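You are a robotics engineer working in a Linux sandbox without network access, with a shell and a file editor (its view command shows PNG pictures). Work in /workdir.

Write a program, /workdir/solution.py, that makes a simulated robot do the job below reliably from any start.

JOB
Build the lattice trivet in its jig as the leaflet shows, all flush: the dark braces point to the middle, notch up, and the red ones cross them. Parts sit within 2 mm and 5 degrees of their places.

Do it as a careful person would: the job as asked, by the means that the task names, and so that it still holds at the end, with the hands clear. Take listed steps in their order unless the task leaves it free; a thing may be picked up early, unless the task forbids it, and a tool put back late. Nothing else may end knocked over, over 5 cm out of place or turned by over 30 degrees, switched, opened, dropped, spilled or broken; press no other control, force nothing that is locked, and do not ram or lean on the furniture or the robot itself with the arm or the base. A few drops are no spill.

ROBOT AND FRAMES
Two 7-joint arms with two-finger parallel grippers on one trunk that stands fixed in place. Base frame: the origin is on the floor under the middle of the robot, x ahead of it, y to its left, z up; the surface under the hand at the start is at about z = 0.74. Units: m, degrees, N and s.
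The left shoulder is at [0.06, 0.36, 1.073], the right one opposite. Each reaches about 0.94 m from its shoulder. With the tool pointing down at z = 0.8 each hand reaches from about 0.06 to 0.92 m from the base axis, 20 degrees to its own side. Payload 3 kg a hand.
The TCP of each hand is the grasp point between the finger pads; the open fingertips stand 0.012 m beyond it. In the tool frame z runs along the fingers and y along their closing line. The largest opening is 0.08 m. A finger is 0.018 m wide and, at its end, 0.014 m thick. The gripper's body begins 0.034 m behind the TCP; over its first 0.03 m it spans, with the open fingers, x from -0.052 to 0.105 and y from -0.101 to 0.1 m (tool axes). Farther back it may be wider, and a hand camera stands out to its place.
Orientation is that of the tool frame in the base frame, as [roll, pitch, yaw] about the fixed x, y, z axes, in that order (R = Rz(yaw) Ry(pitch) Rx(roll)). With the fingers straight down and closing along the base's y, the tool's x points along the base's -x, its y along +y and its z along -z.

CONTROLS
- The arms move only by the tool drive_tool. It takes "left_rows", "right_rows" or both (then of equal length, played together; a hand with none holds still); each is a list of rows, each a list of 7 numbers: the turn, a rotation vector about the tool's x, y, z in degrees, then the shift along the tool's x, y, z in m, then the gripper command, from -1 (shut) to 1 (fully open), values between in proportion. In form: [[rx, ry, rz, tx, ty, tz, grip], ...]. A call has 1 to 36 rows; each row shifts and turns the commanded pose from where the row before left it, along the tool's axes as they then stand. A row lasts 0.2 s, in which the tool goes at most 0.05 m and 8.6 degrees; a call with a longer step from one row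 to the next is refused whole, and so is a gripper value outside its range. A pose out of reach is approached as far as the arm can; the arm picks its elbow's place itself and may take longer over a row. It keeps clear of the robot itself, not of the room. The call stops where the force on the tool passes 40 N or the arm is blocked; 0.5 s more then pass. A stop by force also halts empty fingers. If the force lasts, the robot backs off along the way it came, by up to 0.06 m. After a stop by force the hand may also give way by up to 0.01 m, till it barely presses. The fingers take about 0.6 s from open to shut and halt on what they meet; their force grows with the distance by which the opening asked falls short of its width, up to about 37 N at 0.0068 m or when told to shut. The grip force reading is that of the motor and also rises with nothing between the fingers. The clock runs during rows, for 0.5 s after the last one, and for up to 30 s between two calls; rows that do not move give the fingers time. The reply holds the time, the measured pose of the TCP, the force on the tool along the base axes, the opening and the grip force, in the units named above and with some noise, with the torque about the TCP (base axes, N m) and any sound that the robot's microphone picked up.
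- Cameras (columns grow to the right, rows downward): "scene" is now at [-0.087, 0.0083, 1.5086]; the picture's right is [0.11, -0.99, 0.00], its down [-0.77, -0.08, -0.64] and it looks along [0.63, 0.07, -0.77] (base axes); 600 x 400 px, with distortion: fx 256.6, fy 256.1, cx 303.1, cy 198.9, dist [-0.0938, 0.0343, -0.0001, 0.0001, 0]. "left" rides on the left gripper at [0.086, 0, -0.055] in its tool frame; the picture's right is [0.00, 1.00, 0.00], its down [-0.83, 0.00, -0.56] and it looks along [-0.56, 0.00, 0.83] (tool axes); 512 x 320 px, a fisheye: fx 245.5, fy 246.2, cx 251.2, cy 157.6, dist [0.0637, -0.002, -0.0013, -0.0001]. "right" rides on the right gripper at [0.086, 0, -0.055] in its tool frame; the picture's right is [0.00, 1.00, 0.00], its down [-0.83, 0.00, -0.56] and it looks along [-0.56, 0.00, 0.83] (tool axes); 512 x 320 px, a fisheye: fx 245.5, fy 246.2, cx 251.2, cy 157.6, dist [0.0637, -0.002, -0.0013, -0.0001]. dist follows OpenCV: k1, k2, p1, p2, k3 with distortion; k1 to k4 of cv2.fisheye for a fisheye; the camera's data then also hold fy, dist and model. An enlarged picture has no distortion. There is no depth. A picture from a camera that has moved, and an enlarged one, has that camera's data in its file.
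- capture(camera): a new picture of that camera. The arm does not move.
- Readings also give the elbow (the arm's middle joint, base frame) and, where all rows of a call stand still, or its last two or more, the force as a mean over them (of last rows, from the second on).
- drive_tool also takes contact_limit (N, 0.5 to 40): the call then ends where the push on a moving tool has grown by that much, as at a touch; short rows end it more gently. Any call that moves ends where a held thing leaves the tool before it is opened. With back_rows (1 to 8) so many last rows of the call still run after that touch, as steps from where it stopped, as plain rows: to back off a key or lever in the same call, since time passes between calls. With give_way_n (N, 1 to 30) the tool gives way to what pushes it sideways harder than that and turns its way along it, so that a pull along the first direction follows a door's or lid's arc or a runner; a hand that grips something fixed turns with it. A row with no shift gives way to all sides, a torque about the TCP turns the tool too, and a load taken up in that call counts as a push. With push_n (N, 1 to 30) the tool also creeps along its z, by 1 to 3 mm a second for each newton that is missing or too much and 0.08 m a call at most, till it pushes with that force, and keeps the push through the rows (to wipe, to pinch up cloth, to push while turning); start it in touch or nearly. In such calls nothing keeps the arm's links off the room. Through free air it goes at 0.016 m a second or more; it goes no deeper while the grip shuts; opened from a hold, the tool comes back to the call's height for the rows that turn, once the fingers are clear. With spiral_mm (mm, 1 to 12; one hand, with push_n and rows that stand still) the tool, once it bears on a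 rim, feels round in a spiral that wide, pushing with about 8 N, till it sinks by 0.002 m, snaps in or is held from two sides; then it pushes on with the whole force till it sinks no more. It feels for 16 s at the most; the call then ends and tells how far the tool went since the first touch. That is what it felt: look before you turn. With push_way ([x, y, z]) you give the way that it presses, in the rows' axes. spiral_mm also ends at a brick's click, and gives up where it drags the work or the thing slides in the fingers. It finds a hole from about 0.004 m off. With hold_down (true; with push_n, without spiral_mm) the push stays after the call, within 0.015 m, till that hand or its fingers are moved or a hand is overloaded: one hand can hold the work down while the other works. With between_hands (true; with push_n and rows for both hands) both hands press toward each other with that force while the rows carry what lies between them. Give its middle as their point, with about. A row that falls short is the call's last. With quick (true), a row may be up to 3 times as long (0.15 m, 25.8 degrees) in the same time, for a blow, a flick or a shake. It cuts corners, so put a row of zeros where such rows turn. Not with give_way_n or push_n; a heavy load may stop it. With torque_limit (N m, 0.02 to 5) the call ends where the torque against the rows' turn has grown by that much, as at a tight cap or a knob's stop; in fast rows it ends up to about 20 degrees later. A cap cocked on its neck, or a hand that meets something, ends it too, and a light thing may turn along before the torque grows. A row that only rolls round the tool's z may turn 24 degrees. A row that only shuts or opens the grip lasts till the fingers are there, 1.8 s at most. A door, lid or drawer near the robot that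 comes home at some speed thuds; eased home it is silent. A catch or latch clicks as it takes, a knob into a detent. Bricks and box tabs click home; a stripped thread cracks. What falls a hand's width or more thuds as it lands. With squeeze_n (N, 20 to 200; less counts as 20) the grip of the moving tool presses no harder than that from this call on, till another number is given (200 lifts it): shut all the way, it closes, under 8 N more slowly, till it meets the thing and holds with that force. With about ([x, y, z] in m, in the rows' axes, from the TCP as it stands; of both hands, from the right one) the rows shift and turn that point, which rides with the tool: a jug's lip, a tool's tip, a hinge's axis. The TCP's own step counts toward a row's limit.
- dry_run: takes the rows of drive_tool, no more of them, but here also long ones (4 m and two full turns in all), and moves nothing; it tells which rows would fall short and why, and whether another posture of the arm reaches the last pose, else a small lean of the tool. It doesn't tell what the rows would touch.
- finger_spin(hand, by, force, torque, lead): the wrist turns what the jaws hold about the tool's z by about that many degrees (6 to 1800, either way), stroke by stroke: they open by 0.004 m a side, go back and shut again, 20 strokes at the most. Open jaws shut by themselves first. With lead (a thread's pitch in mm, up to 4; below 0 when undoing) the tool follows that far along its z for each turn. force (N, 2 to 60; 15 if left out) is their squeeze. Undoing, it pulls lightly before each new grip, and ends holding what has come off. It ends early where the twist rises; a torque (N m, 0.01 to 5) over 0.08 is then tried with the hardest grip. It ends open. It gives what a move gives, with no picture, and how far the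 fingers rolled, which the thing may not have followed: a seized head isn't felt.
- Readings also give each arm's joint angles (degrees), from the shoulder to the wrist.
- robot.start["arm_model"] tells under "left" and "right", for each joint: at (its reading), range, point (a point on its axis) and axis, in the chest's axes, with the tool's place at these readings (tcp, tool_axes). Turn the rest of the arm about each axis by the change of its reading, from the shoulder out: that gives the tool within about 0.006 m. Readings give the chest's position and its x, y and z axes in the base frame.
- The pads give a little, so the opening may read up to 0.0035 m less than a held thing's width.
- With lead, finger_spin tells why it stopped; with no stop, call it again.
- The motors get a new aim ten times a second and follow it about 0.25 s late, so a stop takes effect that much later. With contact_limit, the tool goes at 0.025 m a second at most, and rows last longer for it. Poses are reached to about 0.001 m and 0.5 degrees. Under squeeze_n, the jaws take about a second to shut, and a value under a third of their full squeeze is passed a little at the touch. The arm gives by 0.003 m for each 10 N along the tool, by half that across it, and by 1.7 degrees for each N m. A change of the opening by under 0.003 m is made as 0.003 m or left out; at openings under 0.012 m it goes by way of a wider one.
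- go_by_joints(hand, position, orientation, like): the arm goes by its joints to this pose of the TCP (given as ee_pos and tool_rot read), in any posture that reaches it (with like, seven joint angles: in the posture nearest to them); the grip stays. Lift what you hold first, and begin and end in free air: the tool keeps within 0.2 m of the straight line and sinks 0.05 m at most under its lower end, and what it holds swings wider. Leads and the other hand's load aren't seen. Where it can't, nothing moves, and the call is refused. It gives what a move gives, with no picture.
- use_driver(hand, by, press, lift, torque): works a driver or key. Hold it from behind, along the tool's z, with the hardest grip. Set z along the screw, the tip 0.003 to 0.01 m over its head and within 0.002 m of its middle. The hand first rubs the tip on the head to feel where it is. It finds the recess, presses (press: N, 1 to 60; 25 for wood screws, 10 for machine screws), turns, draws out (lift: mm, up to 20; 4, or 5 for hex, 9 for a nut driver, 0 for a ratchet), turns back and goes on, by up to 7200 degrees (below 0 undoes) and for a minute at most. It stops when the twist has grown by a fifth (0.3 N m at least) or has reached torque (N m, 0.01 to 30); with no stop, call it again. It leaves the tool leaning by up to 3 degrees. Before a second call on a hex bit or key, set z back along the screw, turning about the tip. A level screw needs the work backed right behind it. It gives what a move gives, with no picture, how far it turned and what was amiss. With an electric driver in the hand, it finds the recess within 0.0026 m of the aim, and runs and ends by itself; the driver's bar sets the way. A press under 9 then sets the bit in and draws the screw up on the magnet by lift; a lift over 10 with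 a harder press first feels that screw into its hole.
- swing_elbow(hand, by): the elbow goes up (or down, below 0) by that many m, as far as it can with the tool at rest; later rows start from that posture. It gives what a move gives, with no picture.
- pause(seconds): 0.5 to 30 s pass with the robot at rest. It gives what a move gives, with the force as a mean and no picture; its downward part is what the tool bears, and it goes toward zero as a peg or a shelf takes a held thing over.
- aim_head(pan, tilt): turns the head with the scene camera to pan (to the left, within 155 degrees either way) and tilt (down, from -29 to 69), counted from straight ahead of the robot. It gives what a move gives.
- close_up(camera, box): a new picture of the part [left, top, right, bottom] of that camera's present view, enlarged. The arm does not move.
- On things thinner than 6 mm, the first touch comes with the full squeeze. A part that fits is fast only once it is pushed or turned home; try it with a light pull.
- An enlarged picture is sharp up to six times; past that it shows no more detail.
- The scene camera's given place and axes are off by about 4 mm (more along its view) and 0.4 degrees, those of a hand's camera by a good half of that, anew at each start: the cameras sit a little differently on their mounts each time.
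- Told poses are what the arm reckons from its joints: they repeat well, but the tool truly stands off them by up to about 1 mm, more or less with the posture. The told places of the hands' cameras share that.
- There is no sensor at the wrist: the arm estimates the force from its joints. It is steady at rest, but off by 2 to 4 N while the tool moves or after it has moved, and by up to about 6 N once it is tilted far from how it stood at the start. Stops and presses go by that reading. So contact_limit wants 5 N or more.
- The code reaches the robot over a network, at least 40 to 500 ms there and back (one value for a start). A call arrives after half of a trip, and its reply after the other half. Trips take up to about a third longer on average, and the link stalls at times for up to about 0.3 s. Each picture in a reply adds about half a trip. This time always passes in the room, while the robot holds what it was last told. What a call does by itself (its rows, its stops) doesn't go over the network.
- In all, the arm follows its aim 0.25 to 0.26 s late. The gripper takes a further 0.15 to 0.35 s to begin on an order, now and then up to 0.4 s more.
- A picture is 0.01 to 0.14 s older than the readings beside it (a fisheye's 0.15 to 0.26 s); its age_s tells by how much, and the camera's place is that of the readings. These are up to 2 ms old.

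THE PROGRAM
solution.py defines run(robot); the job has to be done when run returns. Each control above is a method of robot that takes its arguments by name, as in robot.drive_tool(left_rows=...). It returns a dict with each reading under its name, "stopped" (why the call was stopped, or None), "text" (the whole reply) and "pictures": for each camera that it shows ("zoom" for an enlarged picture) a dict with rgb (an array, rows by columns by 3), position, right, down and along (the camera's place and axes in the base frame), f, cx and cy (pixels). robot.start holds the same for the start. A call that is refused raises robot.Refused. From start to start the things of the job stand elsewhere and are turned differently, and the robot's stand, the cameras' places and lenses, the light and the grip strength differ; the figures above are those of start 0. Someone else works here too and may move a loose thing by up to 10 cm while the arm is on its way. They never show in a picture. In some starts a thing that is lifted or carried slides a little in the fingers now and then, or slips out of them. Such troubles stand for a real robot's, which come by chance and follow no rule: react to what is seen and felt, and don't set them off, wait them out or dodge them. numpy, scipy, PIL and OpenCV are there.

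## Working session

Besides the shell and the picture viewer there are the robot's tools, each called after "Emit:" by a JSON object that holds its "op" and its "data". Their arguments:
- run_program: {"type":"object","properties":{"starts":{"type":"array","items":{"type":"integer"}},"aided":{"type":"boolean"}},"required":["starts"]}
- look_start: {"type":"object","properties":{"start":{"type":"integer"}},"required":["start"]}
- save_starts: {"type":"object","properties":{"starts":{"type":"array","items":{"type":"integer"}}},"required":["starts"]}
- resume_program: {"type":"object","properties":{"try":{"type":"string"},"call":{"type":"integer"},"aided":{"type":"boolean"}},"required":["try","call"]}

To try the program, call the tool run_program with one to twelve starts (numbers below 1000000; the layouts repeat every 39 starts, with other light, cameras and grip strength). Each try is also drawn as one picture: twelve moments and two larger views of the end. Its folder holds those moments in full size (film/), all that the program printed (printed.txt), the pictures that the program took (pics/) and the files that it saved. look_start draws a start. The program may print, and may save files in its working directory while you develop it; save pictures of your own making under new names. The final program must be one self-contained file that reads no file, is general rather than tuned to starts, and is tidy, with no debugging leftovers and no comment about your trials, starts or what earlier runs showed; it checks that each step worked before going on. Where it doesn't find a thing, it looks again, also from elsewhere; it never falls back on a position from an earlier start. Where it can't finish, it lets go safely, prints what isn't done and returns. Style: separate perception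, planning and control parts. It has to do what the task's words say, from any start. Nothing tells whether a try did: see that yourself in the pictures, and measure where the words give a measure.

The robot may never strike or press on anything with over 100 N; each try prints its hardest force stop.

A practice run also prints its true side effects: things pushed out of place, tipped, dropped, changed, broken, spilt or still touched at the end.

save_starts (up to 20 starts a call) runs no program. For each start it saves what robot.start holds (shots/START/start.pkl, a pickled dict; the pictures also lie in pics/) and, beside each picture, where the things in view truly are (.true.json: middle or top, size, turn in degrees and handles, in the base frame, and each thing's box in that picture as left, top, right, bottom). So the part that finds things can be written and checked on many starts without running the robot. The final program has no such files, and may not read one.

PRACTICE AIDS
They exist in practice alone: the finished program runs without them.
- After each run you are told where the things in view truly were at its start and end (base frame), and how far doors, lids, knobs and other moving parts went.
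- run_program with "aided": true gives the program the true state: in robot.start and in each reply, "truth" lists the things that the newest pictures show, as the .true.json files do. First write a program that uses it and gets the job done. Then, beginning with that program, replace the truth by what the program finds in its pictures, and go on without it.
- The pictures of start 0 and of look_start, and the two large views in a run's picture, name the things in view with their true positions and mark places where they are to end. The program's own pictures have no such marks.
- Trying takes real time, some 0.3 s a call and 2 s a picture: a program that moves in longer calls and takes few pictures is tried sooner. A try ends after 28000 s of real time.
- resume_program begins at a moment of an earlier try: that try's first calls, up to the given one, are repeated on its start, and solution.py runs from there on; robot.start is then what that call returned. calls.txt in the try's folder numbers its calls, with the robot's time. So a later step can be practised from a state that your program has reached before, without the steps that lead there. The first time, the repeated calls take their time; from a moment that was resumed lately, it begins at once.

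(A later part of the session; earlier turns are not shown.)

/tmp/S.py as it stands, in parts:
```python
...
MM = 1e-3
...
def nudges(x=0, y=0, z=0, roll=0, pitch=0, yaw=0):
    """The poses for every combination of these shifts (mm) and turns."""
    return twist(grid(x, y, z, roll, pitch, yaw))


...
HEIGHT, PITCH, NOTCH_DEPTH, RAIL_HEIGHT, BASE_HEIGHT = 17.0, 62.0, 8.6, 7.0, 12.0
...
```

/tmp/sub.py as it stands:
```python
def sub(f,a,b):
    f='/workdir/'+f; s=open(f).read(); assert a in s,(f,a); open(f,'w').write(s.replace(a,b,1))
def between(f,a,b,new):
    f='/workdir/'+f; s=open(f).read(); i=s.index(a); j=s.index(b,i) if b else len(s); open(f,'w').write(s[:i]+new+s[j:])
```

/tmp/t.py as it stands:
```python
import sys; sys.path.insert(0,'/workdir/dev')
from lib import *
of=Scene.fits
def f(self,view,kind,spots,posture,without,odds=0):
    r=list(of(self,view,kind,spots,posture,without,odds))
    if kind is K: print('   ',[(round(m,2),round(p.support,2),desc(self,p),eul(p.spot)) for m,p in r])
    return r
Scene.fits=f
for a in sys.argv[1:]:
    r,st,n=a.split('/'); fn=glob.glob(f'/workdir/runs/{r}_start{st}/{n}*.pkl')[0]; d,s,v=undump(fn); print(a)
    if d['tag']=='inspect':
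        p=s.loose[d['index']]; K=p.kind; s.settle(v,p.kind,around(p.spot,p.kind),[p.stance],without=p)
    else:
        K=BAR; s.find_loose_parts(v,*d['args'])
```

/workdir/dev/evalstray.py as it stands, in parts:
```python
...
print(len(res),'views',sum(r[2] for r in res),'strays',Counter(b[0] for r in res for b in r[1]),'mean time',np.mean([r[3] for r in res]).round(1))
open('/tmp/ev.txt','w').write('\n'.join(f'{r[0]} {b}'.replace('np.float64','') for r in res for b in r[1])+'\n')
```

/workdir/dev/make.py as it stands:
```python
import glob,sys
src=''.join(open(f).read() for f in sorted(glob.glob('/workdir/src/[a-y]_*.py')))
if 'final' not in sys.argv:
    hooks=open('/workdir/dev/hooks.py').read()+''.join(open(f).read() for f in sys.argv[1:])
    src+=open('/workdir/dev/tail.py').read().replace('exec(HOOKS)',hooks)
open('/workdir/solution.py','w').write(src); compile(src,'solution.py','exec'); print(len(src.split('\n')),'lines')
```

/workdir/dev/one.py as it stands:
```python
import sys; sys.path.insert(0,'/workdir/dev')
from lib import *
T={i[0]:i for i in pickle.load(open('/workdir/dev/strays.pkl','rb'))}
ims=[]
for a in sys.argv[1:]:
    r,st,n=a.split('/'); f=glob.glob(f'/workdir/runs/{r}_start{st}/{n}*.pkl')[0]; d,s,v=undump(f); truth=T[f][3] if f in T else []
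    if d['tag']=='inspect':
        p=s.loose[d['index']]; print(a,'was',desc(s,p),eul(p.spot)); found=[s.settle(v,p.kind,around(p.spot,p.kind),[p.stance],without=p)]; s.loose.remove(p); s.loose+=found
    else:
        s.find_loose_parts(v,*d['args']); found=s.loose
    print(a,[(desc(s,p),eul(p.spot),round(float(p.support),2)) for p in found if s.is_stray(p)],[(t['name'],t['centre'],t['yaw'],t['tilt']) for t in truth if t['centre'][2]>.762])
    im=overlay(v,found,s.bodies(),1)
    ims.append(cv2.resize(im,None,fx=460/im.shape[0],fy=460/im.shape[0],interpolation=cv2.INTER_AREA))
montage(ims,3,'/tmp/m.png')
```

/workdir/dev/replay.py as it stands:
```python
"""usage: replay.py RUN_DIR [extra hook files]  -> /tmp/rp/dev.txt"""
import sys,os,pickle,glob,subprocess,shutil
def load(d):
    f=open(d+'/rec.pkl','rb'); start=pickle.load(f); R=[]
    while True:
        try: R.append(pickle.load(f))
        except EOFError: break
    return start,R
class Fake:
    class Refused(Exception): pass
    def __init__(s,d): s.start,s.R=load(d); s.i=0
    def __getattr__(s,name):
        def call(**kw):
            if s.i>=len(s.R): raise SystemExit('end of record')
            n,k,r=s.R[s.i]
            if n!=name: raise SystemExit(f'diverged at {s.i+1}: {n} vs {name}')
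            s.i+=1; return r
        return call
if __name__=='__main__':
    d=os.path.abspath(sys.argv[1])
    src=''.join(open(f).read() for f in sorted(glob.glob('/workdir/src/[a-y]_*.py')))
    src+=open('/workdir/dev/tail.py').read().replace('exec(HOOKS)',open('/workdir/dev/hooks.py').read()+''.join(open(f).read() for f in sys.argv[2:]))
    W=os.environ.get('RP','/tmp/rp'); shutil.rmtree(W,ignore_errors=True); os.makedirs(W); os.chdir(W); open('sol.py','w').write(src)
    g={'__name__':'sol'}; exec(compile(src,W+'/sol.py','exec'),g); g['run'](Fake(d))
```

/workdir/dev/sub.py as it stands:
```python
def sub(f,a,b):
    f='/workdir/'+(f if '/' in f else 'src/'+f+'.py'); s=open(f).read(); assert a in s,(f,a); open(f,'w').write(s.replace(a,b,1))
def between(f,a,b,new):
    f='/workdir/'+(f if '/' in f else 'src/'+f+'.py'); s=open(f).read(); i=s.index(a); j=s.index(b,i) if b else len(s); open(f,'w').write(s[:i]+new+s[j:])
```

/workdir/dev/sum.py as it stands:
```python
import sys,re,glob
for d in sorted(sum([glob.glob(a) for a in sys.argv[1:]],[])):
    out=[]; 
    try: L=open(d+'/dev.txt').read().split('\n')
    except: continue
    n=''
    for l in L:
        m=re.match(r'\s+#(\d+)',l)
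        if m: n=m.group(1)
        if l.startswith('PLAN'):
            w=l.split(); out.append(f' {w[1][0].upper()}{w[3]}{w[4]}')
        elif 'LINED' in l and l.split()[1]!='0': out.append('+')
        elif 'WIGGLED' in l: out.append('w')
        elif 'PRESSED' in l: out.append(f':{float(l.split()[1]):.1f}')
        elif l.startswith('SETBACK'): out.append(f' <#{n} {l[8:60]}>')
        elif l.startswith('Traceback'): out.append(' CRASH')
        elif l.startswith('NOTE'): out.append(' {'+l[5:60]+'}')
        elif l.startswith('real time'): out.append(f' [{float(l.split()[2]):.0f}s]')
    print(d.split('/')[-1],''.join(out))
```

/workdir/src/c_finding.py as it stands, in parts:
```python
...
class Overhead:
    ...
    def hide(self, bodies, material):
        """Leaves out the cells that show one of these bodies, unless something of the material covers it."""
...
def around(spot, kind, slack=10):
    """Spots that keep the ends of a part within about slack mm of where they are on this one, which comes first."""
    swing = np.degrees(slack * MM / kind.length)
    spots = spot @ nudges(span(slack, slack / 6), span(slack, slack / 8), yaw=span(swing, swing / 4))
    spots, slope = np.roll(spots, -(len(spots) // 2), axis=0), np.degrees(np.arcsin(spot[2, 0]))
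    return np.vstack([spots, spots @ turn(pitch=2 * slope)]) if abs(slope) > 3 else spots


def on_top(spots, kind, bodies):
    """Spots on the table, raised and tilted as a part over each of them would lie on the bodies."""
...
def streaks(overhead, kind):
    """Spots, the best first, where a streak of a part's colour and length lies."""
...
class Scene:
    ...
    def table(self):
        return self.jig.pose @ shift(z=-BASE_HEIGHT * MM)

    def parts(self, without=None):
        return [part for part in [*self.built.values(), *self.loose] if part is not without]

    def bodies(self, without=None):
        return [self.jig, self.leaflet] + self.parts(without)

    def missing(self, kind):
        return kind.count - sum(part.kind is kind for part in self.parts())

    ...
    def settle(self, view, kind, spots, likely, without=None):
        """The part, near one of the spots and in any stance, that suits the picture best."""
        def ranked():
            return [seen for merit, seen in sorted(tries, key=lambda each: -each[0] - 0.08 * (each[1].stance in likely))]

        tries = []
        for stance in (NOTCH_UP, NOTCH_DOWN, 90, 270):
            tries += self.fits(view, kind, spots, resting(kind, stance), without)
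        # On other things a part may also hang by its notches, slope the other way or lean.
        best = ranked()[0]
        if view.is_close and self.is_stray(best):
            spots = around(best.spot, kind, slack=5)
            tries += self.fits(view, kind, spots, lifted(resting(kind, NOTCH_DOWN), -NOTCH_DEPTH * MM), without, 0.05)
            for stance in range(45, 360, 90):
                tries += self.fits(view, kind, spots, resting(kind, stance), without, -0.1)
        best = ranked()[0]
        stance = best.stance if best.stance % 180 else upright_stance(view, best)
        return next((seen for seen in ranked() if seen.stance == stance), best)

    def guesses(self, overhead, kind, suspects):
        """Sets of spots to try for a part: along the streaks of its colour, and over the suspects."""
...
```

```bash
cd /workdir && sed -i 's/K=BAR; s.find/K=eval(os.environ.get("K","BAR")); s.find/; s/^import sys;/import os,sys;/' /tmp/t.py && K=RED python3 /tmp/t.py 023/78/s0703 | sed 's/np.float64//g' | grep -e '!' -e '^023' | head -22;  python3 /tmp/t.py 023/83/s0583 023/83/s1186 | sed 's/np.float64//g' | grep -e "b180!\[7[12].,[34]" -e '^023' | head -22; python3 dev/one.py 023/78/s0703 023/83/s0583 023/83/s1186
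```

```text
023/78/s0703
    [((0.96), (0.83), 'r0![563,198,770]45', [0, -12, 45]), ((0.91), (0.83), 'r0![564,198,771]45', [-3, -12, 45])]
    [((0.81), (0.78), 'r180![565,200,771]46', [0, -12, 46]), ((0.92), (0.88), 'r180![564,199,774]46', [0, -12, 46])]
    [((0.48), (0.44), 'r90![561,189,773]48', [0, 0, 48]), ((-0.29), (0.28), 'r90![561,191,765]48', [-9, -1, 48])]
    [((0.47), (0.43), 'r270![555,195,773]48', [0, 0, 48]), ((-0.28), (0.21), 'r270![556,194,767]49', [6, 3, 49])]
    [((0.86), (0.81), 'r180![563,198,764]45', [0, 12, 45]), ((0.73), (0.81), 'r180![564,200,766]46', [7, 12, 46])]
    [((0.31), (0.47), 'r90![572,200,774]45', [-43, 12, 45]), ((0.35), (0.52), 'r0![570,201,771]45', [31, 10, 45])]
    [((0.54), (0.52), 'r180![568,195,774]43', [-44, -12, 43]), ((0.36), (0.55), 'r90![568,195,772]44', [33, -15, 44])]
    [((-0.05), (0.45), 'r270![565,207,771]47', [-44, 12, 47]), ((-0.18), (0.51), 'r180![565,207,768]46', [38, 12, 46])]
    [((0.43), (0.47), 'r0![565,193,773]47', [-44, 12, 47]), ((-0.06), (0.3), 'r270![563,194,767]45', [11, 12, 45])]
    [((0.28), (0.28), 'r0![767,88,757]-59', [0, 8, -59]), ((-0.01), (0.13), 'r0![767,89,757]-60', [11, 9, -60])]
    [((0.21), (0.25), 'r180![769,98,756]-62', [0, 0, -62]), ((0.04), (0.15), 'r180![768,97,756]-63', [11, 2, -63])]
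    [((0.1), (0.15), 'r90![771,101,751]-66', [0, 0, -66]), ((-0.74), (0.23), 'r90![773,102,745]-64', [-37, -4, -64])]
    [((0.28), (0.27), 'r270![776,91,751]-55', [0, 0, -55]), ((0.3), (0.41), 'r270![777,91,750]-54', [2, 1, -54])]
    [((0.45), (0.51), 'r90![779,89,755]-53', [-43, 1, -53]), ((0.05), (0.37), 'r0![780,89,752]-54', [30, 2, -54])]
    [((0.31), (0.48), 'r180![783,88,755]-51', [-43, 1, -51]), ((0.07), (0.43), 'r180![784,88,755]-51', [-41, 1, -51])]
    [((0.55), (0.54), 'r270![773,91,755]-63', [-43, 1, -63]), ((0.34), (0.5), 'r180![773,92,753]-65', [45, 4, -65])]
    [((0.37), (0.38), 'r0![776,95,755]-49', [-43, 0, -49]), ((0.06), (0.26), 'r0![775,94,756]-48', [-38, -1, -48])]
    [((0.24), (0.23), 'r0![743,157,774]-53', [0, 26, -53]), ((0.17), (0.27), 'r0![744,159,773]-53', [8, 26, -53])]
    [((0.2), (0.21), 'r180![743,156,773]-52', [1, 26, -52]), ((0.24), (0.27), 'r180![743,156,773]-50', [18, 28, -50])]
    [((0.2), (0.2), 'r90![749,149,764]-42', [0, 24, -42]), ((0.16), (0.23), 'r90![748,150,762]-43', [-9, 23, -43])]
    [((0.16), (0.2), 'r270![755,148,763]-61', [-3, 22, -61]), ((0.19), (0.35), 'r270![756,152,763]-68', [1, 26, -68])]
023/83/s0583
    [((0.96), (0.96), 'b180![728,38,778]0', [0, 0, 0]), ((0.88), (0.98), 'b180![728,38,781]0', [0, 1, 0])]
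    [((0.9), (0.91), 'b180![728,38,769]0', [0, 0, 0]), ((0.86), (0.94), 'b180![728,37,774]0', [-3, 1, 0])]
    [((0.4), (0.49), 'b180![725,42,778]0', [-45, 0, 0]), ((0.3), (0.49), 'b90![725,42,778]0', [44, 0, 0])]
    [((0.43), (0.51), 'b180![725,34,778]0', [45, 0, 0]), ((0.34), (0.54), 'b180![725,34,778]0', [43, 1, 0])]
023/83/s1186
    [((0.97), (0.97), 'b180![728,42,778]0', [0, 0, 0]), ((0.88), (0.98), 'b180![728,42,781]0', [0, 1, 0])]
    [((0.91), (0.92), 'b180![729,42,769]0', [0, 0, 0]), ((0.88), (0.95), 'b180![729,42,775]0', [-2, 1, 0])]
    [((0.39), (0.51), 'b180![725,47,778]0', [-45, 0, 0]), ((0.2), (0.43), 'b90![724,47,777]0', [44, 1, 0])]
    [((0.42), (0.52), 'b180![725,38,778]0', [45, 0, 0]), ((0.35), (0.53), 'b180![725,38,778]0', [45, 0, 0])]
023/78/s0703 [('r180![564,199,774]46', [0, -12, 46], 0.88)] []
023/83/s0583 [('b180![728,38,778]0', [0, 0, 0], 0.96)] [('lattice bar', [0.725, 0.038, 0.769], 0.0, 180)]
023/83/s1186 [('b180![728,42,778]0', [0, 0, 0], 0.97)] [('lattice bar', [0.725, 0.043, 0.769], 0.0, 180)]
```

View /tmp/m.png

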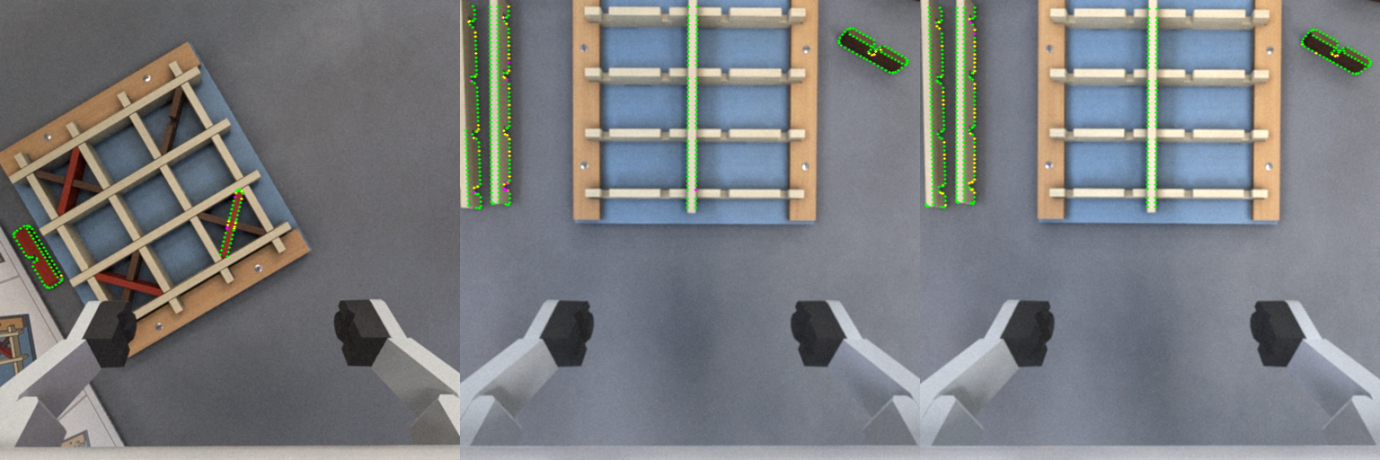

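```bash
cd /workdir && python3 - <<'E'
exec(open('/workdir/dev/sub.py').read())
between('c_finding','    def guesses','    def is_plausible','''    def guesses(self, overhead, kind, suspects):
        """Sets of spots to try for a part: over the suspects, and along the streaks of its colour."""
        for suspect in suspects:
            if suspect.kind is kind and self.missing(kind):
                tilt = np.degrees(HEIGHT * MM / kind.length)
                yield suspect.spot @ nudges((0, -2, 2), z=np.arange(0, 18, 2), pitch=np.r_[0:6, -5:0] * tilt / 5)
        overhead.hide(self.bodies() + overhead.view.blockers, kind.colour)
        for spot in itertools.islice(streaks(overhead, kind), self.missing(kind) + 3):
            spot[2, 3] = self.table[2, 3]
            yield on_top(around(spot, kind), kind, [self.jig] + self.parts())

''')
E
python3 dev/evalstray.py hand && cat /tmp/ev.txt
```

```text
145 views 86 strays Counter({'off': 11, 'missed': 5, 'lost': 4, 'phantom': 2}) mean time 6.8
023/40/s0470_inspect ('lost',)
023/42/s0116 ('missed', 'dark brace', [0.727, -0.255, 0.748], -78.0, 0)
023/42/s0189 ('missed', 'dark brace', [0.687, -0.257, 0.748], -89.0, 0)
023/42/s0303 ('off', 'b270![528,-31,760]89', (0.84), [-0.0, 0.0, 1.0], 24)
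023/44/s0504 ('off', 'd90![808,-10,774]25', (0.77), [-2.0, -3.0, 1.0], -8)
023/78/s0703 ('off', 'r180![562,197,766]46', (0.84), [1.0, 1.0, 6.0], 13)
023/79/s0065 ('off', 'b0[663,179]-2', (0.67), [1.0, 14.0, 0.0], 180)
023/79/s0065 ('missed', 'lattice bar', [0.752, 0.0, 0.765], -90.0, 2)
023/79/s0072_inspect ('lost',)
023/79/s0227 ('phantom', 'b180![701,36,761]91', (0.79))
023/79/s0227 ('missed', 'lattice bar', [0.701, 0.012, 0.765], 91.0, 2)
023/79/s0621 ('off', 'b180![675,65,769]0', (0.97), [0.0, -1.0, 4.0], 1)
023/81/s0062 ('off', 'b0![714,-32,768]-90', (0.93), [-2.0, 0.0, -4.0], -1)
023/82/s0827 ('off', 'r180![615,-27,767]-47', (0.79), [-2.0, 1.0, -3.0], 0)
023/82/s0832_inspect ('off', 'r180![615,-27,767]-41', (0.68), [-2.0, -0.0, -3.0], 20)
023/82/s0834_inspect ('lost',)
023/83/s0039_inspect ('lost',)
023/83/s0583 ('off', 'b180![728,38,778]0', (0.96), [-3.0, 0.0, 9.0], 0)
023/83/s1186 ('off', 'b180![728,42,778]0', (0.97), [-3.0, -1.0, 9.0], 0)
023/83/s1351 ('phantom', 'b180![705,42,778]0', (0.89))
023/83/s1411_inspect ('off', 'b180![716,42,772]0', (0.9), [9.0, 0.0, 4.0], 4)
023/83/s1458 ('missed', 'lattice bar', [0.735, 0.25, 0.749], 0.0, 180)
```

```bash
cd /workdir && timeout 2000 python3 dev/evalstray.py head && cat /tmp/ev.txt
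```

```text
101 views 45 strays Counter({'off': 3, 'missed': 3}) mean time 11.0
023/40/s0355 ('off', 'b0![585,12,778]87', (0.8), [-1.0, -12.0, -13.0], 0)
023/40/s0599 ('missed', 'lattice bar', [0.664, 0.195, 0.749], 0.0, 180)
023/42/s0288 ('off', 'b0![533,-28,775]90', (0.94), [-0.0, -9.0, -11.0], 1)
023/44/s0471 ('off', 'd180![821,-10,778]3', (0.73), [-10.0, -2.0, 15.0], -66)
023/79/s0224 ('missed', 'lattice bar', [0.701, 0.012, 0.765], 91.0, 2)
023/83/s0567 ('missed', 'lattice bar', [0.725, 0.038, 0.769], 0.0, 180)
```

```bash
cd /workdir && python3 - <<'E'
exec(open('/workdir/dev/sub.py').read())
between('c_finding','    def guesses','    def is_plausible','''    def guesses(self, overhead, kind, suspects):
        """Sets of spots to try for a part: along the streaks of its colour, and over the suspects."""
        overhead.hide(self.bodies() + overhead.view.blockers, kind.colour)
        for spot in itertools.islice(streaks(overhead, kind), self.missing(kind) + 3):
            spot[2, 3] = self.table[2, 3]
            yield on_top(around(spot, kind), kind, [self.jig] + self.parts())
        for suspect in suspects:
            if suspect.kind is kind and self.missing(kind):
                tilt = np.degrees(HEIGHT * MM / kind.length)
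                yield suspect.spot @ nudges((0, -2, 2), z=np.arange(0, 18, 2), pitch=np.r_[0:6, -5:0] * tilt / 5)

''')
sub('c_finding','''        """Spots that keep the ends''','''        """Spots that keep the ends''') if False else None
sub('c_finding','''    """Spots that keep the ends of a part within about slack mm of where they are on this one, which comes first."""
''','''    """Spots that keep a part's ends within about slack mm of where they are on this one, which comes first.

    A slope is easily misjudged from above, so the opposite one is included.
    """
''')
sub('c_finding','may also hang by its notches, slope the other way or lean.','may also hang by its notches, or lean.')
E
cat dev/drops.py; cat dev/s.sh; python3 dev/make.py dev/drops.py dev/dump.py
```

```text
_rng = np.random.default_rng(int(time.time() * 1e3) % 2**31)
_drops = {"n": 0}
def _drop(arm, why):
    _drops["n"] += 1
    LOG("NOTE forced", why, arm.load.kind.name, (arm.pose @ arm.load.local)[:3, 3] * 1e3)
    load, arm.load = arm.load, None
    arm.set_opening(0.02); arm.load = load; arm.set_opening(0)
_old_put_in = Builder.put_in
def _put_in(self, arm, goal, place):
    p = 0.3
    _drops["mode"] = None if _rng.random() > p or _drops["n"] >= 5 else _rng.choice(["way", "way", "way", "way", "over", "low"])
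    return _old_put_in(self, arm, goal, place)
Builder.put_in = _put_in
_old_travel = Workshop.travel
def _travel(self, arm, goal):
    mode = _drops.get("mode")
    if arm.load and mode == "way":
        _drops["mode"] = None
        path = route(self.scene, arm.side, arm.aim, goal, arm.points)
        over = [i for i, t in enumerate(path) if np.abs((inv(self.scene.jig.pose) @ t)[:2, 3]).max() < .16 and norm((t - goal)[:3, 3]) > .012] or [len(path) - 1]
        arm.follow(path[:_rng.choice(over) + 1]); _drop(arm, mode)
    _old_travel(self, arm, goal)
    if arm.load and mode == "over":
        _drops["mode"] = None; _drop(arm, mode)
Workshop.travel = _travel
_old_enter = Insertion.enter
def _enter(self, way):
    if _drops.get("mode") == "low":
        _drops["mode"] = None; _drop(self.arm, "low")
    return _old_enter(self, way)
Insertion.enter = _enter
python3 /workdir/dev/sum.py "/workdir/runs/$1*" | sed 's/{check proud \[\] gone \[\] *}/✓/g; s/:-\?[01]\.[0-9]//g; s/ <#\([0-9]*\) a [a-z ]* is not in the [a-z]* hand>/ <\1 drop>/g; s/{forced \([a-z]*\) [^}]*}/!\1/g; s/  */ /g'
2098 lines
```

Emit:
{"op": "run_program", "data": {"starts": [84,85,86,87,88,89,90,91,92,93,94,95], "aided": true}}

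```text
start 84: the program ran to its end; ended at 2214 s after 905 calls; force stops 0; side effects: none; picture: runs/024_start84/film.png
truly, at the start (base frame, m): 
truly, at the end (base frame, m): lattice bar middle [0.594, 0.035, 0.76], turned -90.0 degrees; lattice bar middle [0.626, -0.059, 0.761], turned 0.0 degrees; dark brace middle [0.687, 0.097, 0.76], turned -135.0 degrees; red brace middle [0.688, -0.027, 0.76], turned 45.0 degrees; lattice bar middle [0.656, 0.035, 0.76], turned -90.0 degrees; lattice bar middle [0.626, 0.128, 0.761], turned -180.0 degrees; dark brace middle [0.688, -0.027, 0.76], turned 135.0 degrees; red brace middle [0.687, 0.097, 0.76], turned 135.0 degrees; lattice bar middle [0.718, 0.035, 0.76], turned 90.0 degrees; lattice bar middle [0.625, 0.066, 0.761], turned 0.0 degrees; dark brace middle [0.563, 0.097, 0.76], turned 135.0 degrees; red brace middle [0.563, -0.027, 0.76], turned -46.0 degrees; lattice bar middle [0.532, 0.035, 0.76], turned -90.0 degrees; lattice bar middle [0.626, 0.004, 0.761], turned 180.0 degrees; dark brace middle [0.564, -0.027, 0.76], turned -135.0 degrees; red brace middle [0.563, 0.097, 0.76], turned 45.0 degrees

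start 85: the program ran to its end; ended at 2164 s after 973 calls; force stops 0; side effects: none; picture: runs/024_start85/film.png
truly, at the start (base frame, m): lattice bar middle [0.714, -0.345, 0.748], turned -84.0 degrees; lattice bar middle [0.673, 0.223, 0.749], turned -1.0 degrees; dark brace middle [0.783, -0.232, 0.748], turned -94.0 degrees; red brace middle [0.638, 0.435, 0.748], turned -22.0 degrees; lattice bar middle [0.631, -0.213, 0.748], turned 110.0 degrees; lattice bar middle [0.735, 0.25, 0.749], turned 0.0 degrees; dark brace middle [0.778, -0.425, 0.748], turned 35.0 degrees; red brace middle [0.57, 0.28, 0.748], turned 0.0 degrees; lattice bar middle [0.526, -0.187, 0.748], turned -85.0 degrees; lattice bar middle [0.775, 0.29, 0.749], turned 8.0 degrees; dark brace middle [0.832, -0.189, 0.748], turned -115.0 degrees; red brace middle [0.859, 0.434, 0.748], turned 37.0 degrees; lattice bar middle [0.755, -0.245, 0.748], turned -90.0 degrees; lattice bar middle [0.72, 0.335, 0.749], turned 2.0 degrees; dark brace middle [0.916, -0.274, 0.748], turned -61.0 degrees; red brace middle [0.683, 0.374, 0.748], turned -6.0 degrees
truly, at the end (base frame, m):

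start 86: the program ran to its end; ended at 1530 s after 704 calls; force stops 0; side effects: trivet dark0 is still touched; picture: runs/024_start86/film.png
truly, at the start (base frame, m): 
truly, at the end (base frame, m): lattice bar middle [0.718, 0.135, 0.76], turned -90.0 degrees; lattice bar middle [0.625, 0.042, 0.761], turned 0.0 degrees; dark brace middle [0.36, 0.878, 1.059], turned -120.0 degrees; red brace middle [0.552, 0.557, 0.748], turned -5.0 degrees; lattice bar middle [0.656, 0.135, 0.76], turned 90.0 degrees; lattice bar middle [0.625, 0.104, 0.761], turned 0.0 degrees; dark brace middle [0.688, 0.072, 0.76], turned -45.0 degrees; red brace middle [0.576, 0.517, 0.748], turned -18.0 degrees; lattice bar middle [0.594, 0.135, 0.76], turned -90.0 degrees; lattice bar middle [0.625, 0.228, 0.761], turned 0.0 degrees; dark brace middle [0.687, 0.197, 0.76], turned -135.0 degrees; red brace middle [0.792, 0.461, 0.748], turned 8.0 degrees; lattice bar middle [0.532, 0.135, 0.76], turned -90.0 degrees; lattice bar middle [0.625, 0.166, 0.761], turned 0.0 degrees; dark brace middle [0.563, 0.196, 0.76], turned 135.0 degrees; red brace middle [0.672, 0.517, 0.748], turned -16.0 degrees
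ld_rise(self, arm)
  File "solution.py", line 1515, in rise
    arm.unwind(0.15)
    ~~~~~~~~~~^^^^^^
  File "solution.py", line 1940, in new
    r = old(*a, **k); after(r, *a, **k); return r
                      ~~~~~^^^^^^^^^^^^
TypeError: <lambda>() takes 2 positional arguments but 3 were given

start 87: the program ran to its end; ended at 1801 s after 799 calls; force stops 0; side effects: none; picture: runs/024_start87/film.png
truly, at the start (base frame, m): 
truly, at the end (base frame, m): lattice bar middle [0.656, 0.035, 0.76], turned -90.0 degrees; lattice bar middle [0.625, 0.128, 0.761], turned 0.0 degrees; dark brace middle [0.563, -0.026, 0.76], turned -135.0 degrees; red brace middle [0.564, -0.027, 0.76], turned -45.0 degrees; lattice bar middle [0.532, 0.035, 0.76], turned 90.0 degrees; lattice bar middle [0.625, 0.005, 0.761], turned 0.0 degrees; dark brace middle [0.564, 0.098, 0.76], turned 135.0 degrees; red brace middle [0.687, 0.097, 0.76], turned -45.0 degrees; lattice bar middle [0.718, 0.035, 0.76], turned -90.0 degrees; lattice bar middle [0.625, -0.058, 0.761], turned 0.0 degrees; dark brace middle [0.688, -0.027, 0.76], turned -45.0 degrees; red brace middle [0.688, -0.027, 0.76], turned 45.0 degrees; lattice bar middle [0.594, 0.035, 0.76], turned 90.0 degrees; lattice bar middle [0.625, 0.066, 0.761], turned 0.0 degrees; dark brace middle [0.687, 0.097, 0.76], turned 45.0 degrees; red brace middle [0.564, 0.098, 0.76], turned 45.0 degrees

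start 88: the program ran to its end; ended at 2086 s after 943 calls; force stops 0; side effects: none; picture: runs/024_start88/film.png
truly, at the start (base frame, m): 
truly, at the end (base frame, m): lattice bar middle [0.718, 0.035, 0.76], turned -90.0 degrees; lattice bar middle [0.625, 0.128, 0.761], turned 0.0 degrees; dark brace middle [0.687, -0.028, 0.76], turned -45.0 degrees; red brace middle [0.687, -0.028, 0.76], turned 45.0 degrees; lattice bar middle [0.595, 0.035, 0.76], turned -90.0 degrees; lattice bar middle [0.625, -0.058, 0.761], turned 0.0 degrees; dark brace middle [0.687, 0.097, 0.76], turned -135.0 degrees; red brace middle [0.687, 0.097, 0.76], turned -45.0 degrees; lattice bar middle [0.532, 0.035, 0.76], turned 90.0 degrees; lattice bar middle [0.625, 0.004, 0.761], turned 0.0 degrees; dark brace middle [0.563, 0.097, 0.76], turned 135.0 degrees; red brace middle [0.563, 0.097, 0.76], turned 45.0 degrees; lattice bar middle [0.656, 0.035, 0.76], turned -90.0 degrees; lattice bar middle [0.625, 0.066, 0.761], turned 0.0 degrees; dark brace middle [0.564, -0.027, 0.76], turned 45.0 degrees; red brace middle [0.564, -0.027, 0.76], turned -46.0 degrees

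start 89: the program ran to its end; ended at 1230 s after 566 calls; force stops 0; side effects: trivet dark2 is still touched; picture: runs/024_start89/film.png
truly, at the start (base frame, m): 
truly, at the end (base frame, m): lattice bar middle [0.656, 0.134, 0.76], turned -90.0 degrees; lattice bar middle [0.625, 0.165, 0.761], turned 0.0 degrees; dark brace middle [0.688, 0.197, 0.76], turned -135.0 degrees; red brace middle [0.465, 0.483, 0.748], turned -24.0 degrees; lattice bar middle [0.594, 0.135, 0.76], turned -90.0 degrees; lattice bar middle [0.625, 0.042, 0.761], turned -180.0 degrees; dark brace middle [0.564, 0.197, 0.76], turned -45.0 degrees; red brace middle [0.597, 0.506, 0.748], turned 18.0 degrees; lattice bar middle [0.532, 0.134, 0.76], turned -90.0 degrees; lattice bar middle [0.625, 0.104, 0.761], turned 0.0 degrees; dark brace middle [0.359, -0.877, 1.058], turned -60.0 degrees; red brace middle [0.785, 0.525, 0.748], turned 26.0 degrees; lattice bar middle [0.718, 0.134, 0.76], turned -90.0 degrees; lattice bar middle [0.625, 0.228, 0.761], turned 0.0 degrees; dark brace middle [0.688, 0.073, 0.76], turned -45.0 degrees; red brace middle [0.727, 0.481, 0.748], turned -6.0 degrees
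ld_rise(self, arm)
  File "solution.py", line 1515, in rise
    arm.unwind(0.15)
    ~~~~~~~~~~^^^^^^
  File "solution.py", line 1940, in new
    r = old(*a, **k); after(r, *a, **k); return r
                      ~~~~~^^^^^^^^^^^^
TypeError: <lambda>() takes 2 positional arguments but 3 were given

start 90: the program ran to its end; ended at 2059 s after 927 calls; force stops 0; side effects: none; picture: runs/024_start90/film.png
truly, at the start (base frame, m): 
truly, at the end (base frame, m): lattice bar middle [0.818, -0.066, 0.76], turned 90.0 degrees; lattice bar middle [0.725, -0.159, 0.761], turned 0.0 degrees; dark brace middle [0.787, -0.003, 0.76], turned 45.0 degrees; red brace middle [0.787, -0.127, 0.76], turned 45.0 degrees; lattice bar middle [0.756, -0.065, 0.76], turned -90.0 degrees; lattice bar middle [0.725, -0.034, 0.761], turned 180.0 degrees; dark brace middle [0.787, -0.127, 0.76], turned 135.0 degrees; red brace middle [0.787, -0.003, 0.76], turned 135.0 degrees; lattice bar middle [0.694, -0.065, 0.76], turned -90.0 degrees; lattice bar middle [0.725, 0.028, 0.761], turned 180.0 degrees; dark brace middle [0.663, -0.003, 0.76], turned -45.0 degrees; red brace middle [0.663, -0.003, 0.76], turned 45.0 degrees; lattice bar middle [0.632, -0.065, 0.76], turned -90.0 degrees; lattice bar middle [0.725, -0.096, 0.761], turned 180.0 degrees; dark brace middle [0.663, -0.128, 0.76], turned -135.0 degrees; red brace middle [0.663, -0.128, 0.76], turned -45.0 degrees

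start 91: the program ran to its end; ended at 667 s after 303 calls; force stops 0; side effects: trivet under3 is still touched; picture: runs/024_start91/film.png
truly, at the start (base frame, m): lattice bar middle [0.375, -0.065, 0.748], turned -120.0 degrees; lattice bar middle [0.621, 0.225, 0.749], turned 1.0 degrees; dark brace middle [0.698, -0.169, 0.748], turned 86.0 degrees; red brace middle [0.539, 0.408, 0.748], turned -9.0 degrees; lattice bar middle [0.519, -0.276, 0.748], turned -113.0 degrees; lattice bar middle [0.635, 0.25, 0.749], turned 0.0 degrees; dark brace middle [0.695, -0.303, 0.748], turned -86.0 degrees; red brace middle [0.555, 0.358, 0.748], turned -16.0 degrees; lattice bar middle [0.629, -0.254, 0.748], turned -110.0 degrees; lattice bar middle [0.717, 0.28, 0.749], turned 0.0 degrees; dark brace middle [0.747, -0.271, 0.748], turned -137.0 degrees; red brace middle [0.707, 0.418, 0.748], turned -31.0 degrees; lattice bar middle [0.885, -0.375, 0.748], turned 51.0 degrees; lattice bar middle [0.629, 0.307, 0.749], turned 0.0 degrees; dark brace middle [0.642, -0.416, 0.748], turned -93.0 degrees; red brace middle [0.77, 0.345, 0.748], turned 17.0 degrees
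truly, at the end (base frame, m): lattice bar middle [0.718, 0.035, 0.76], turned -90.0 degrees; lattice bar middle [0.621, 0.225, 0.749], turned 1.0 degrees; dark brace middle [0.698, -0.169, 0.748], turned 86.0 degrees; red brace middle [0.539, 0.408, 0.748], turned -9.0 degrees; lattice bar middle [0.656, 0.035, 0.76], turned -90.0 degrees; lattice bar middle [0.635, 0.25, 0.749], turned 0.0 degrees; dark brace middle [0.695, -0.303, 0.748], turned -86.0 degrees; red brace middle [0.555, 0.358, 0.748], turned -16.0 degrees; lattice bar middle [0.594, 0.035, 0.76], turned -90.0 degrees; lattice bar middle [0.717, 0.28, 0.749], turned 0.0 degrees; dark brace middle [0.747, -0.271, 0.748], turned -137.0 degrees; red brace middle [0.707, 0.418, 0.748], turned -31.0 degrees; lattice bar middle [0.378, 0.909, 1.041], turned -120.0 degrees; lattice bar middle [0.629, 0.307, 0.749], turned 0.0 degrees; dark brace middle [0.642, -0.416, 0.748], turned -93.0 degrees; red brace middle [0.77, 0.345, 0.748], turned 17.0 degrees
ld_rise(self, arm)
  File "solution.py", line 1515, in rise
    arm.unwind(0.15)
    ~~~~~~~~~~^^^^^^
  File "solution.py", line 1940, in new
    r = old(*a, **k); after(r, *a, **k); return r
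                      ~~~~~^^^^^^^^^^^^
TypeError: <lambda>() takes 2 positional arguments but 3 were given

start 92: the program ran to its end; ended at 1571 s after 762 calls; force stops 0; side effects: trivet red2 is still touched; picture: runs/024_start92/film.png
truly, at the start (base frame, m): 
truly, at the end (base frame, m): lattice bar middle [0.656, 0.035, 0.76], turned -90.0 degrees; lattice bar middle [0.625, 0.128, 0.761], turned 0.0 degrees; dark brace middle [0.688, 0.097, 0.76], turned 45.0 degrees; red brace middle [0.688, -0.027, 0.76], turned 45.0 degrees; lattice bar middle [0.594, 0.035, 0.76], turned 90.0 degrees; lattice bar middle [0.625, 0.066, 0.761], turned 0.0 degrees; dark brace middle [0.688, -0.027, 0.76], turned -45.0 degrees; red brace middle [0.688, 0.097, 0.76], turned 135.0 degrees; lattice bar middle [0.718, 0.035, 0.76], turned 90.0 degrees; lattice bar middle [0.625, -0.058, 0.761], turned 0.0 degrees; dark brace middle [0.564, 0.097, 0.76], turned -45.0 degrees; red brace middle [0.363, -0.88, 1.053], turned 121.0 degrees; lattice bar middle [0.532, 0.035, 0.76], turned -90.0 degrees; lattice bar middle [0.625, 0.004, 0.761], turned 0.0 degrees; dark brace middle [0.563, -0.026, 0.76], turned 45.0 degrees; red brace middle [0.564, 0.097, 0.76], turned 45.0 degrees
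ld_rise(self, arm)
  File "solution.py", line 1515, in rise
    arm.unwind(0.15)
    ~~~~~~~~~~^^^^^^
  File "solution.py", line 1940, in new
    r = old(*a, **k); after(r, *a, **k); return r
                      ~~~~~^^^^^^^^^^^^
TypeError: <lambda>() takes 2 positional arguments but 3 were given

start 93: the program ran to its end; ended at 2237 s after 839 calls; force stops 3, the hardest at 63 N; side effects: trivet under2 is still touched; picture: runs/024_start93/film.png
truly, at the start (base frame, m): 
truly, at the end (base frame, m): 
ld_rise(self, arm)
  File "solution.py", line 1515, in rise
    arm.unwind(0.15)
    ~~~~~~~~~~^^^^^^
  File "solution.py", line 1940, in new
    r = old(*a, **k); after(r, *a, **k); return r
                      ~~~~~^^^^^^^^^^^^
TypeError: <lambda>() takes 2 positional arguments but 3 were given

start 94: the program ran to its end; ended at 1942 s after 1043 calls; force stops 0; side effects: none; picture: runs/024_start94/film.png
truly, at the start (base frame, m): 
truly, at the end (base frame, m): lattice bar middle [0.656, -0.016, 0.76], turned -90.0 degrees; lattice bar middle [0.625, 0.078, 0.761], turned 0.0 degrees; dark brace middle [0.688, 0.047, 0.76], turned -135.0 degrees; red brace middle [0.593, 0.371, 0.748], turned -23.0 degrees; lattice bar middle [0.594, -0.016, 0.76], turned 90.0 degrees; lattice bar middle [0.625, 0.015, 0.761], turned 0.0 degrees; dark brace middle [0.688, -0.077, 0.76], turned 135.0 degrees; red brace middle [0.513, 0.325, 0.748], turned -4.0 degrees; lattice bar middle [0.718, -0.016, 0.76], turned 90.0 degrees; lattice bar middle [0.625, -0.109, 0.761], turned 0.0 degrees; dark brace middle [0.564, 0.046, 0.76], turned -45.0 degrees; red brace middle [0.783, 0.318, 0.748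], turned -30.0 degrees; lattice bar middle [0.532, -0.016, 0.76], turned 90.0 degrees; lattice bar middle [0.625, -0.046, 0.761], turned 0.0 degrees; dark brace middle [0.331, -0.791, 0.753], turned 146.0 degrees; red brace middle [0.691, 0.333, 0.748], turned -3.0 degrees
Not done: dark brace 4, red brace 1, red brace 2, red brace 3, red brace 4
Stopped because the right hand fell short

start 95: the program ran to its end; ended at 2006 s after 626 calls; force stops 2, the hardest at 42 N; side effects: trivet under3 is still touched; picture: runs/024_start95/film.png
truly, at the start (base frame, m): lattice bar middle [0.614, -0.181, 0.748], turned -91.0 degrees; lattice bar middle [0.655, 0.253, 0.749], turned 4.0 degrees; dark brace middle [0.698, -0.107, 0.748], turned -80.0 degrees; red brace middle [0.462, 0.435, 0.748], turned 4.0 degrees; lattice bar middle [0.539, -0.219, 0.748], turned -75.0 degrees; lattice bar middle [0.655, 0.295, 0.749], turned -5.0 degrees; dark brace middle [0.699, -0.204, 0.748], turned -103.0 degrees; red brace middle [0.566, 0.423, 0.748], turned 4.0 degrees; lattice bar middle [0.343, -0.029, 0.748], turned -112.0 degrees; lattice bar middle [0.582, 0.349, 0.749], turned 2.0 degrees; dark brace middle [0.743, -0.151, 0.748], turned -83.0 degrees; red brace middle [0.82, 0.342, 0.748], turned 5.0 degrees; lattice bar middle [0.654, -0.183, 0.748], turned -86.0 degrees; lattice bar middle [0.611, 0.387, 0.749], turned 4.0 degrees; dark brace middle [0.861, -0.241, 0.748], turned -28.0 degrees; red brace middle [0.82, 0.419, 0.748], turned -20.0 degrees
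truly, at the end (base frame, m): lattice bar middle [0.594, 0.085, 0.76], turned -90.0 degrees; lattice bar middle [0.655, 0.253, 0.749], turned 4.0 degrees; dark brace middle [0.698, -0.107, 0.748], turned -80.0 degrees; red brace middle [0.462, 0.435, 0.748], turned 4.0 degrees; lattice bar middle [0.656, 0.085, 0.76], turned -90.0 degrees; lattice bar middle [0.655, 0.295, 0.749], turned -5.0 degrees; dark brace middle [0.699, -0.204, 0.748], turned -103.0 degrees; red brace middle [0.566, 0.423, 0.748], turned 4.0 degrees; lattice bar middle [0.718, 0.085, 0.76], turned -90.0 degrees; lattice bar middle [0.582, 0.349, 0.749], turned 2.0 degrees; dark brace middle [0.743, -0.151, 0.748], turned -83.0 degrees; red brace middle [0.82, 0.342, 0.748], turned 5.0 degrees; lattice bar middle [0.379, 0.909, 1.044], turned 60.0 degrees; lattice bar middle [0.611, 0.387, 0.749], turned 4.0 degrees; dark brace middle [0.861, -0.241, 0.748], turned -28.0 degrees; red brace middle [0.82, 0.419, 0.748], turned -20.0 degrees
ld_rise(self, arm)
  File "solution.py", line 1515, in rise
    arm.unwind(0.15)
    ~~~~~~~~~~^^^^^^
  File "solution.py", line 1940, in new
    r = old(*a, **k); after(r, *a, **k); return r
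                      ~~~~~^^^^^^^^^^^^
TypeError: <lambda>() takes 2 positional arguments but 3 were given
```

```bash
cd /workdir; grep -n "unwind" dev/hooks.py; cat dev/wrist.py; bash dev/s.sh 024 | cut -c1-900
```

```text
42:_wrap(Arm, "unwind", lambda r, self: LOG("  UNWOUND", self.side, self.reply[self.side + "_joint angles"], self.pose[:3, 3]))
import sys,glob,re; sys.path.insert(0,'/workdir/dev')
from replay import load
for d in sorted(sum([glob.glob('/workdir/runs/'+a+'*') for a in sys.argv[1:]],[])):
    s,R=load(d); out=[]; last=-9
    for i,(n,k,r) in enumerate(R,1):
        for side in ('left','right'):
            j=r.get(side+'_joint angles')
            if j and side+'_rows' in k and (abs(j[4])>70 or j[5]<8):
                if i-last>12: out.append(f"#{i}{side[0]} j3 {j[2]:.0f} j5 {j[4]:.0f} j6 {j[5]:.0f} {[round(x*100) for x in r[side+'_ee_pos']]}{[round(x) for x in r[side+'_tool_rot']]}".replace(', ',','))
                last=i
    if out: print(d[14:],' | '.join(out[:4]))
024_start84 L1r !over <48 drop> ✓ L2r L3r !low <118 drop> ✓w:5.3 <#138 lower bar 3 is not flush> ✓ L3rF ✓ L3l L4rw U1l !way <262 drop> ✓ U1lF ✓ U1l !way <313 drop> ✓ U1rF ✓ U1l !way <369 drop> ✓ U1rF ✓ U1r U2l <#462 the bar has slid in the fingers> ✓ U2r U3lw U4lH U4l D1r D2r D3rF D3r D4rF D4r R1l R2l R3l R4l ✓ [2596s]
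024_start85 L1l++ L2r L3r !way <146 drop> ✓ L3rF ✓ L3rw L4r <225 drop> ✓ L4rF ✓ L4r U1l <#304 the bar has slid in the fingers> ✓ U1r !way <341 drop> ✓ U1rF ✓ U1rwww U2l !way <429 drop> ✓ U2lF ✓ U2l U3l U4l D1rF D1l D2r !over <629 drop> ✓ D2lF <#659 the left fingers did not close on a dark brace> ✓ D3r D4rF D4r !over <739 drop> ✓ D4rF ✓ D4lH D4r R1l R2lF R2r R3l R4l {check proud ['red brace 4'] gone [] } [2630s]
024_start86 L1r !way <51 drop> ✓ L1lF ✓ L1rF ✓ L1r L2lw L3rw L4r U1lw U2l U3l U4l !way <391 drop> ✓ U4lD U4lH U4l !way <466 drop> ✓ U4r D1l !over <523 drop> ✓ D1lF ✓ D1l D2r D3r !way <627 drop> ✓ D3r+ D4rH CRASH [2002s]
024_start87 L1l+ L2r !way <85 drop> ✓ L2rF ✓ L2rw L3r !way <160 drop> ✓ L3rF ✓ L3r L4rF L4rw U1l U2l U3l U4l D1r !way <453 drop> ✓ D1lF ✓ D1l D2r !way <535 drop> ✓ D2r !way <560 drop> ✓ D2rF ✓ D2r D3r D4r R1l R2l R3l R4l ✓ [2183s]
024_start88 L1rw L2r <75 drop> ✓ L2r !low <106 drop> ✓w:4.6 <#127 lower bar 2 is not flush> ✓ L2rF ✓ L2l !low <188 drop> ✓w:2.2 <#207 lower bar 2 is not flush> ✓ L2rF ✓ L2l L3rw L4l <329 drop> ✓ L4rH L4rH L4r <427 drop> ✓ L4r !way <451 drop> ✓ L4r !way <474 drop> ✓ L4l !way <499 drop> ✓ L4rF L4r U1l U2l U3l U4l D1r D2r D3r D4rF D4r R1l R2l R3l+ R4lF R4l+ {check proud ['red brace 4'] gone [] } [2536s]
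024_start89 L1lw L2r L3r L4r !way <150 drop> ✓ L4lF ✓ L4l U1l U2l U3l !way <296 drop> ✓ U3lF ✓ U3l U4l D1l D2r D3r !way <449 drop> ✓ D3rF ✓ D3rF D3r D4lH CRASH [1548s]
024_start90 L1r L2r !way <75 drop> ✓ L2rF ✓ L2r L3rw L4r !low <188 drop> ✓w:5.4 <#207 lower bar 4 is not flush> ✓ L4rF ✓ L4r U1l !way <292 drop> ✓ U1lF <315 drop> ✓ U1lF ✓ U1lw U2lw U3r <446 drop> <#447 the right hand was stopped on its way> ✓ U3lwww U4rH <517 drop> ✓ U4lH U4lH U4l D1r D2r D3r D4r R1l R2lF R2r !way <785 drop> ✓ R2rF ✓ R2r R3l R4l+ ✓ [2575s]
024_start91 L1rw L2r !way <79 drop> ✓ L2rF ✓ L2r !way <129 drop> ✓ L2rF ✓ L2l L3r L4r !way <238 drop> ✓ L4rF ✓ L4rH CRASH [1002s]
024_start92 L1l+++ L2rw L3r !way <145 drop> ✓ L3rF ✓ L3l L4r !over <223 drop> ✓ U1l U2l U3l U4lw D1r D2r D3r D4r+ R1l !low <517 drop> ✓ R2l !way <546 drop> ✓ R2rF ✓ R2r R3l <636 drop> ✓ R3l !way <663 drop> ✓ R3lF R3lF ✓ R3l R4lH CRASH [2089s]
024_start93 L1lwww L2rw L3r L4r U1l U2l !low <242 drop> ✓ U3l U4l !over <317 drop> ✓ U4lF <341 drop> {check proud ['lower bar 1', 'lower bar 2', 'lower bar 3}w:2.0 <#360 lower bar 1 is not flush> {check proud ['lower bar 2', 'lower bar 3', 'lower bar 4} L1lF <#386 the left hand was stopped on its way> <#389 the left hand was stopped on its way> <#391 the left hand was stopped on its way> {check proud ['lower bar 2', 'lower bar 3'] gone ['lower} L1lF L1lF {check proud ['lower bar 2', 'lower bar 3'] gone [] } L1lF L1lF {check proud ['lower bar 2', 'lower bar 3'] gone [] } L1rF {check proud ['lower bar 2', 'lower bar 3'] gone [] } L1lF {check proud ['lower bar 2', 'lower bar 3'] gone [] }w <#570 lower bar 2 is not flush> {check proud ['lower bar 3'] gone [] } L1rF {check proud ['lower bar 3'] gone [] }w <#619 lower bar 3 is not flush> ✓ L1rF ✓ L1l !way <672 drop> ✓ L1l+ L2r L3l L4rH CRASH [
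024_start94 L1r L2rw L3r !way <105 drop> ✓ L3rF ✓ L3r L4r <178 drop> ✓ L4r U1l U2l !way <282 drop> ✓ U2rF ✓ U2l U3l !way <364 drop> ✓ U3rF ✓ U3r !way <415 drop> ✓ U3rF U3rF ✓ U3l !way <473 drop> ✓ U3rF ✓ U3rF U3rF ✓ U3l U4lH U4l D1r D2r D3rF D3r D4rF <#749 the right hand fell short> <#758 the right hand fell short> <#764 the right hand fell short> <#769 the right hand fell short> <#774 the right hand fell short> <#779 the right hand fell short> <#784 the right hand fell short> <#789 the right hand fell short> <#794 the right hand fell short> <#799 the right hand fell short> <#804 the right hand fell short> <#809 the right hand fell short> <#814 the right hand fell short> <#819 the right hand fell short> <#824 the right hand fell short> <#829 the right hand fell short> <#834 the right hand fell short> <#839 the right hand fell short> <#844 the right hand fell short> <#849 the right hand f
024_start95 L1r !low <59 drop> ✓w L2r !way <99 drop> ✓ L2lF ✓ L2l L3r L4r !over <218 drop> ✓ L4rDw ✓ L4rDw ✓ L4rDw ✓ L4rDw ✓ L4rDw ✓ L4rDw ✓ L4lF L4rDw ✓ L4rDw ✓ L4rDw ✓ L4rDw ✓ L4rDw ✓ L4rDw ✓ L4rDw ✓ L4lDw ✓ L4lDw ✓ L4lF <#556 the left fingers did not close on a bar> ✓ L4lF ✓ L4rH CRASH [3363s]
```

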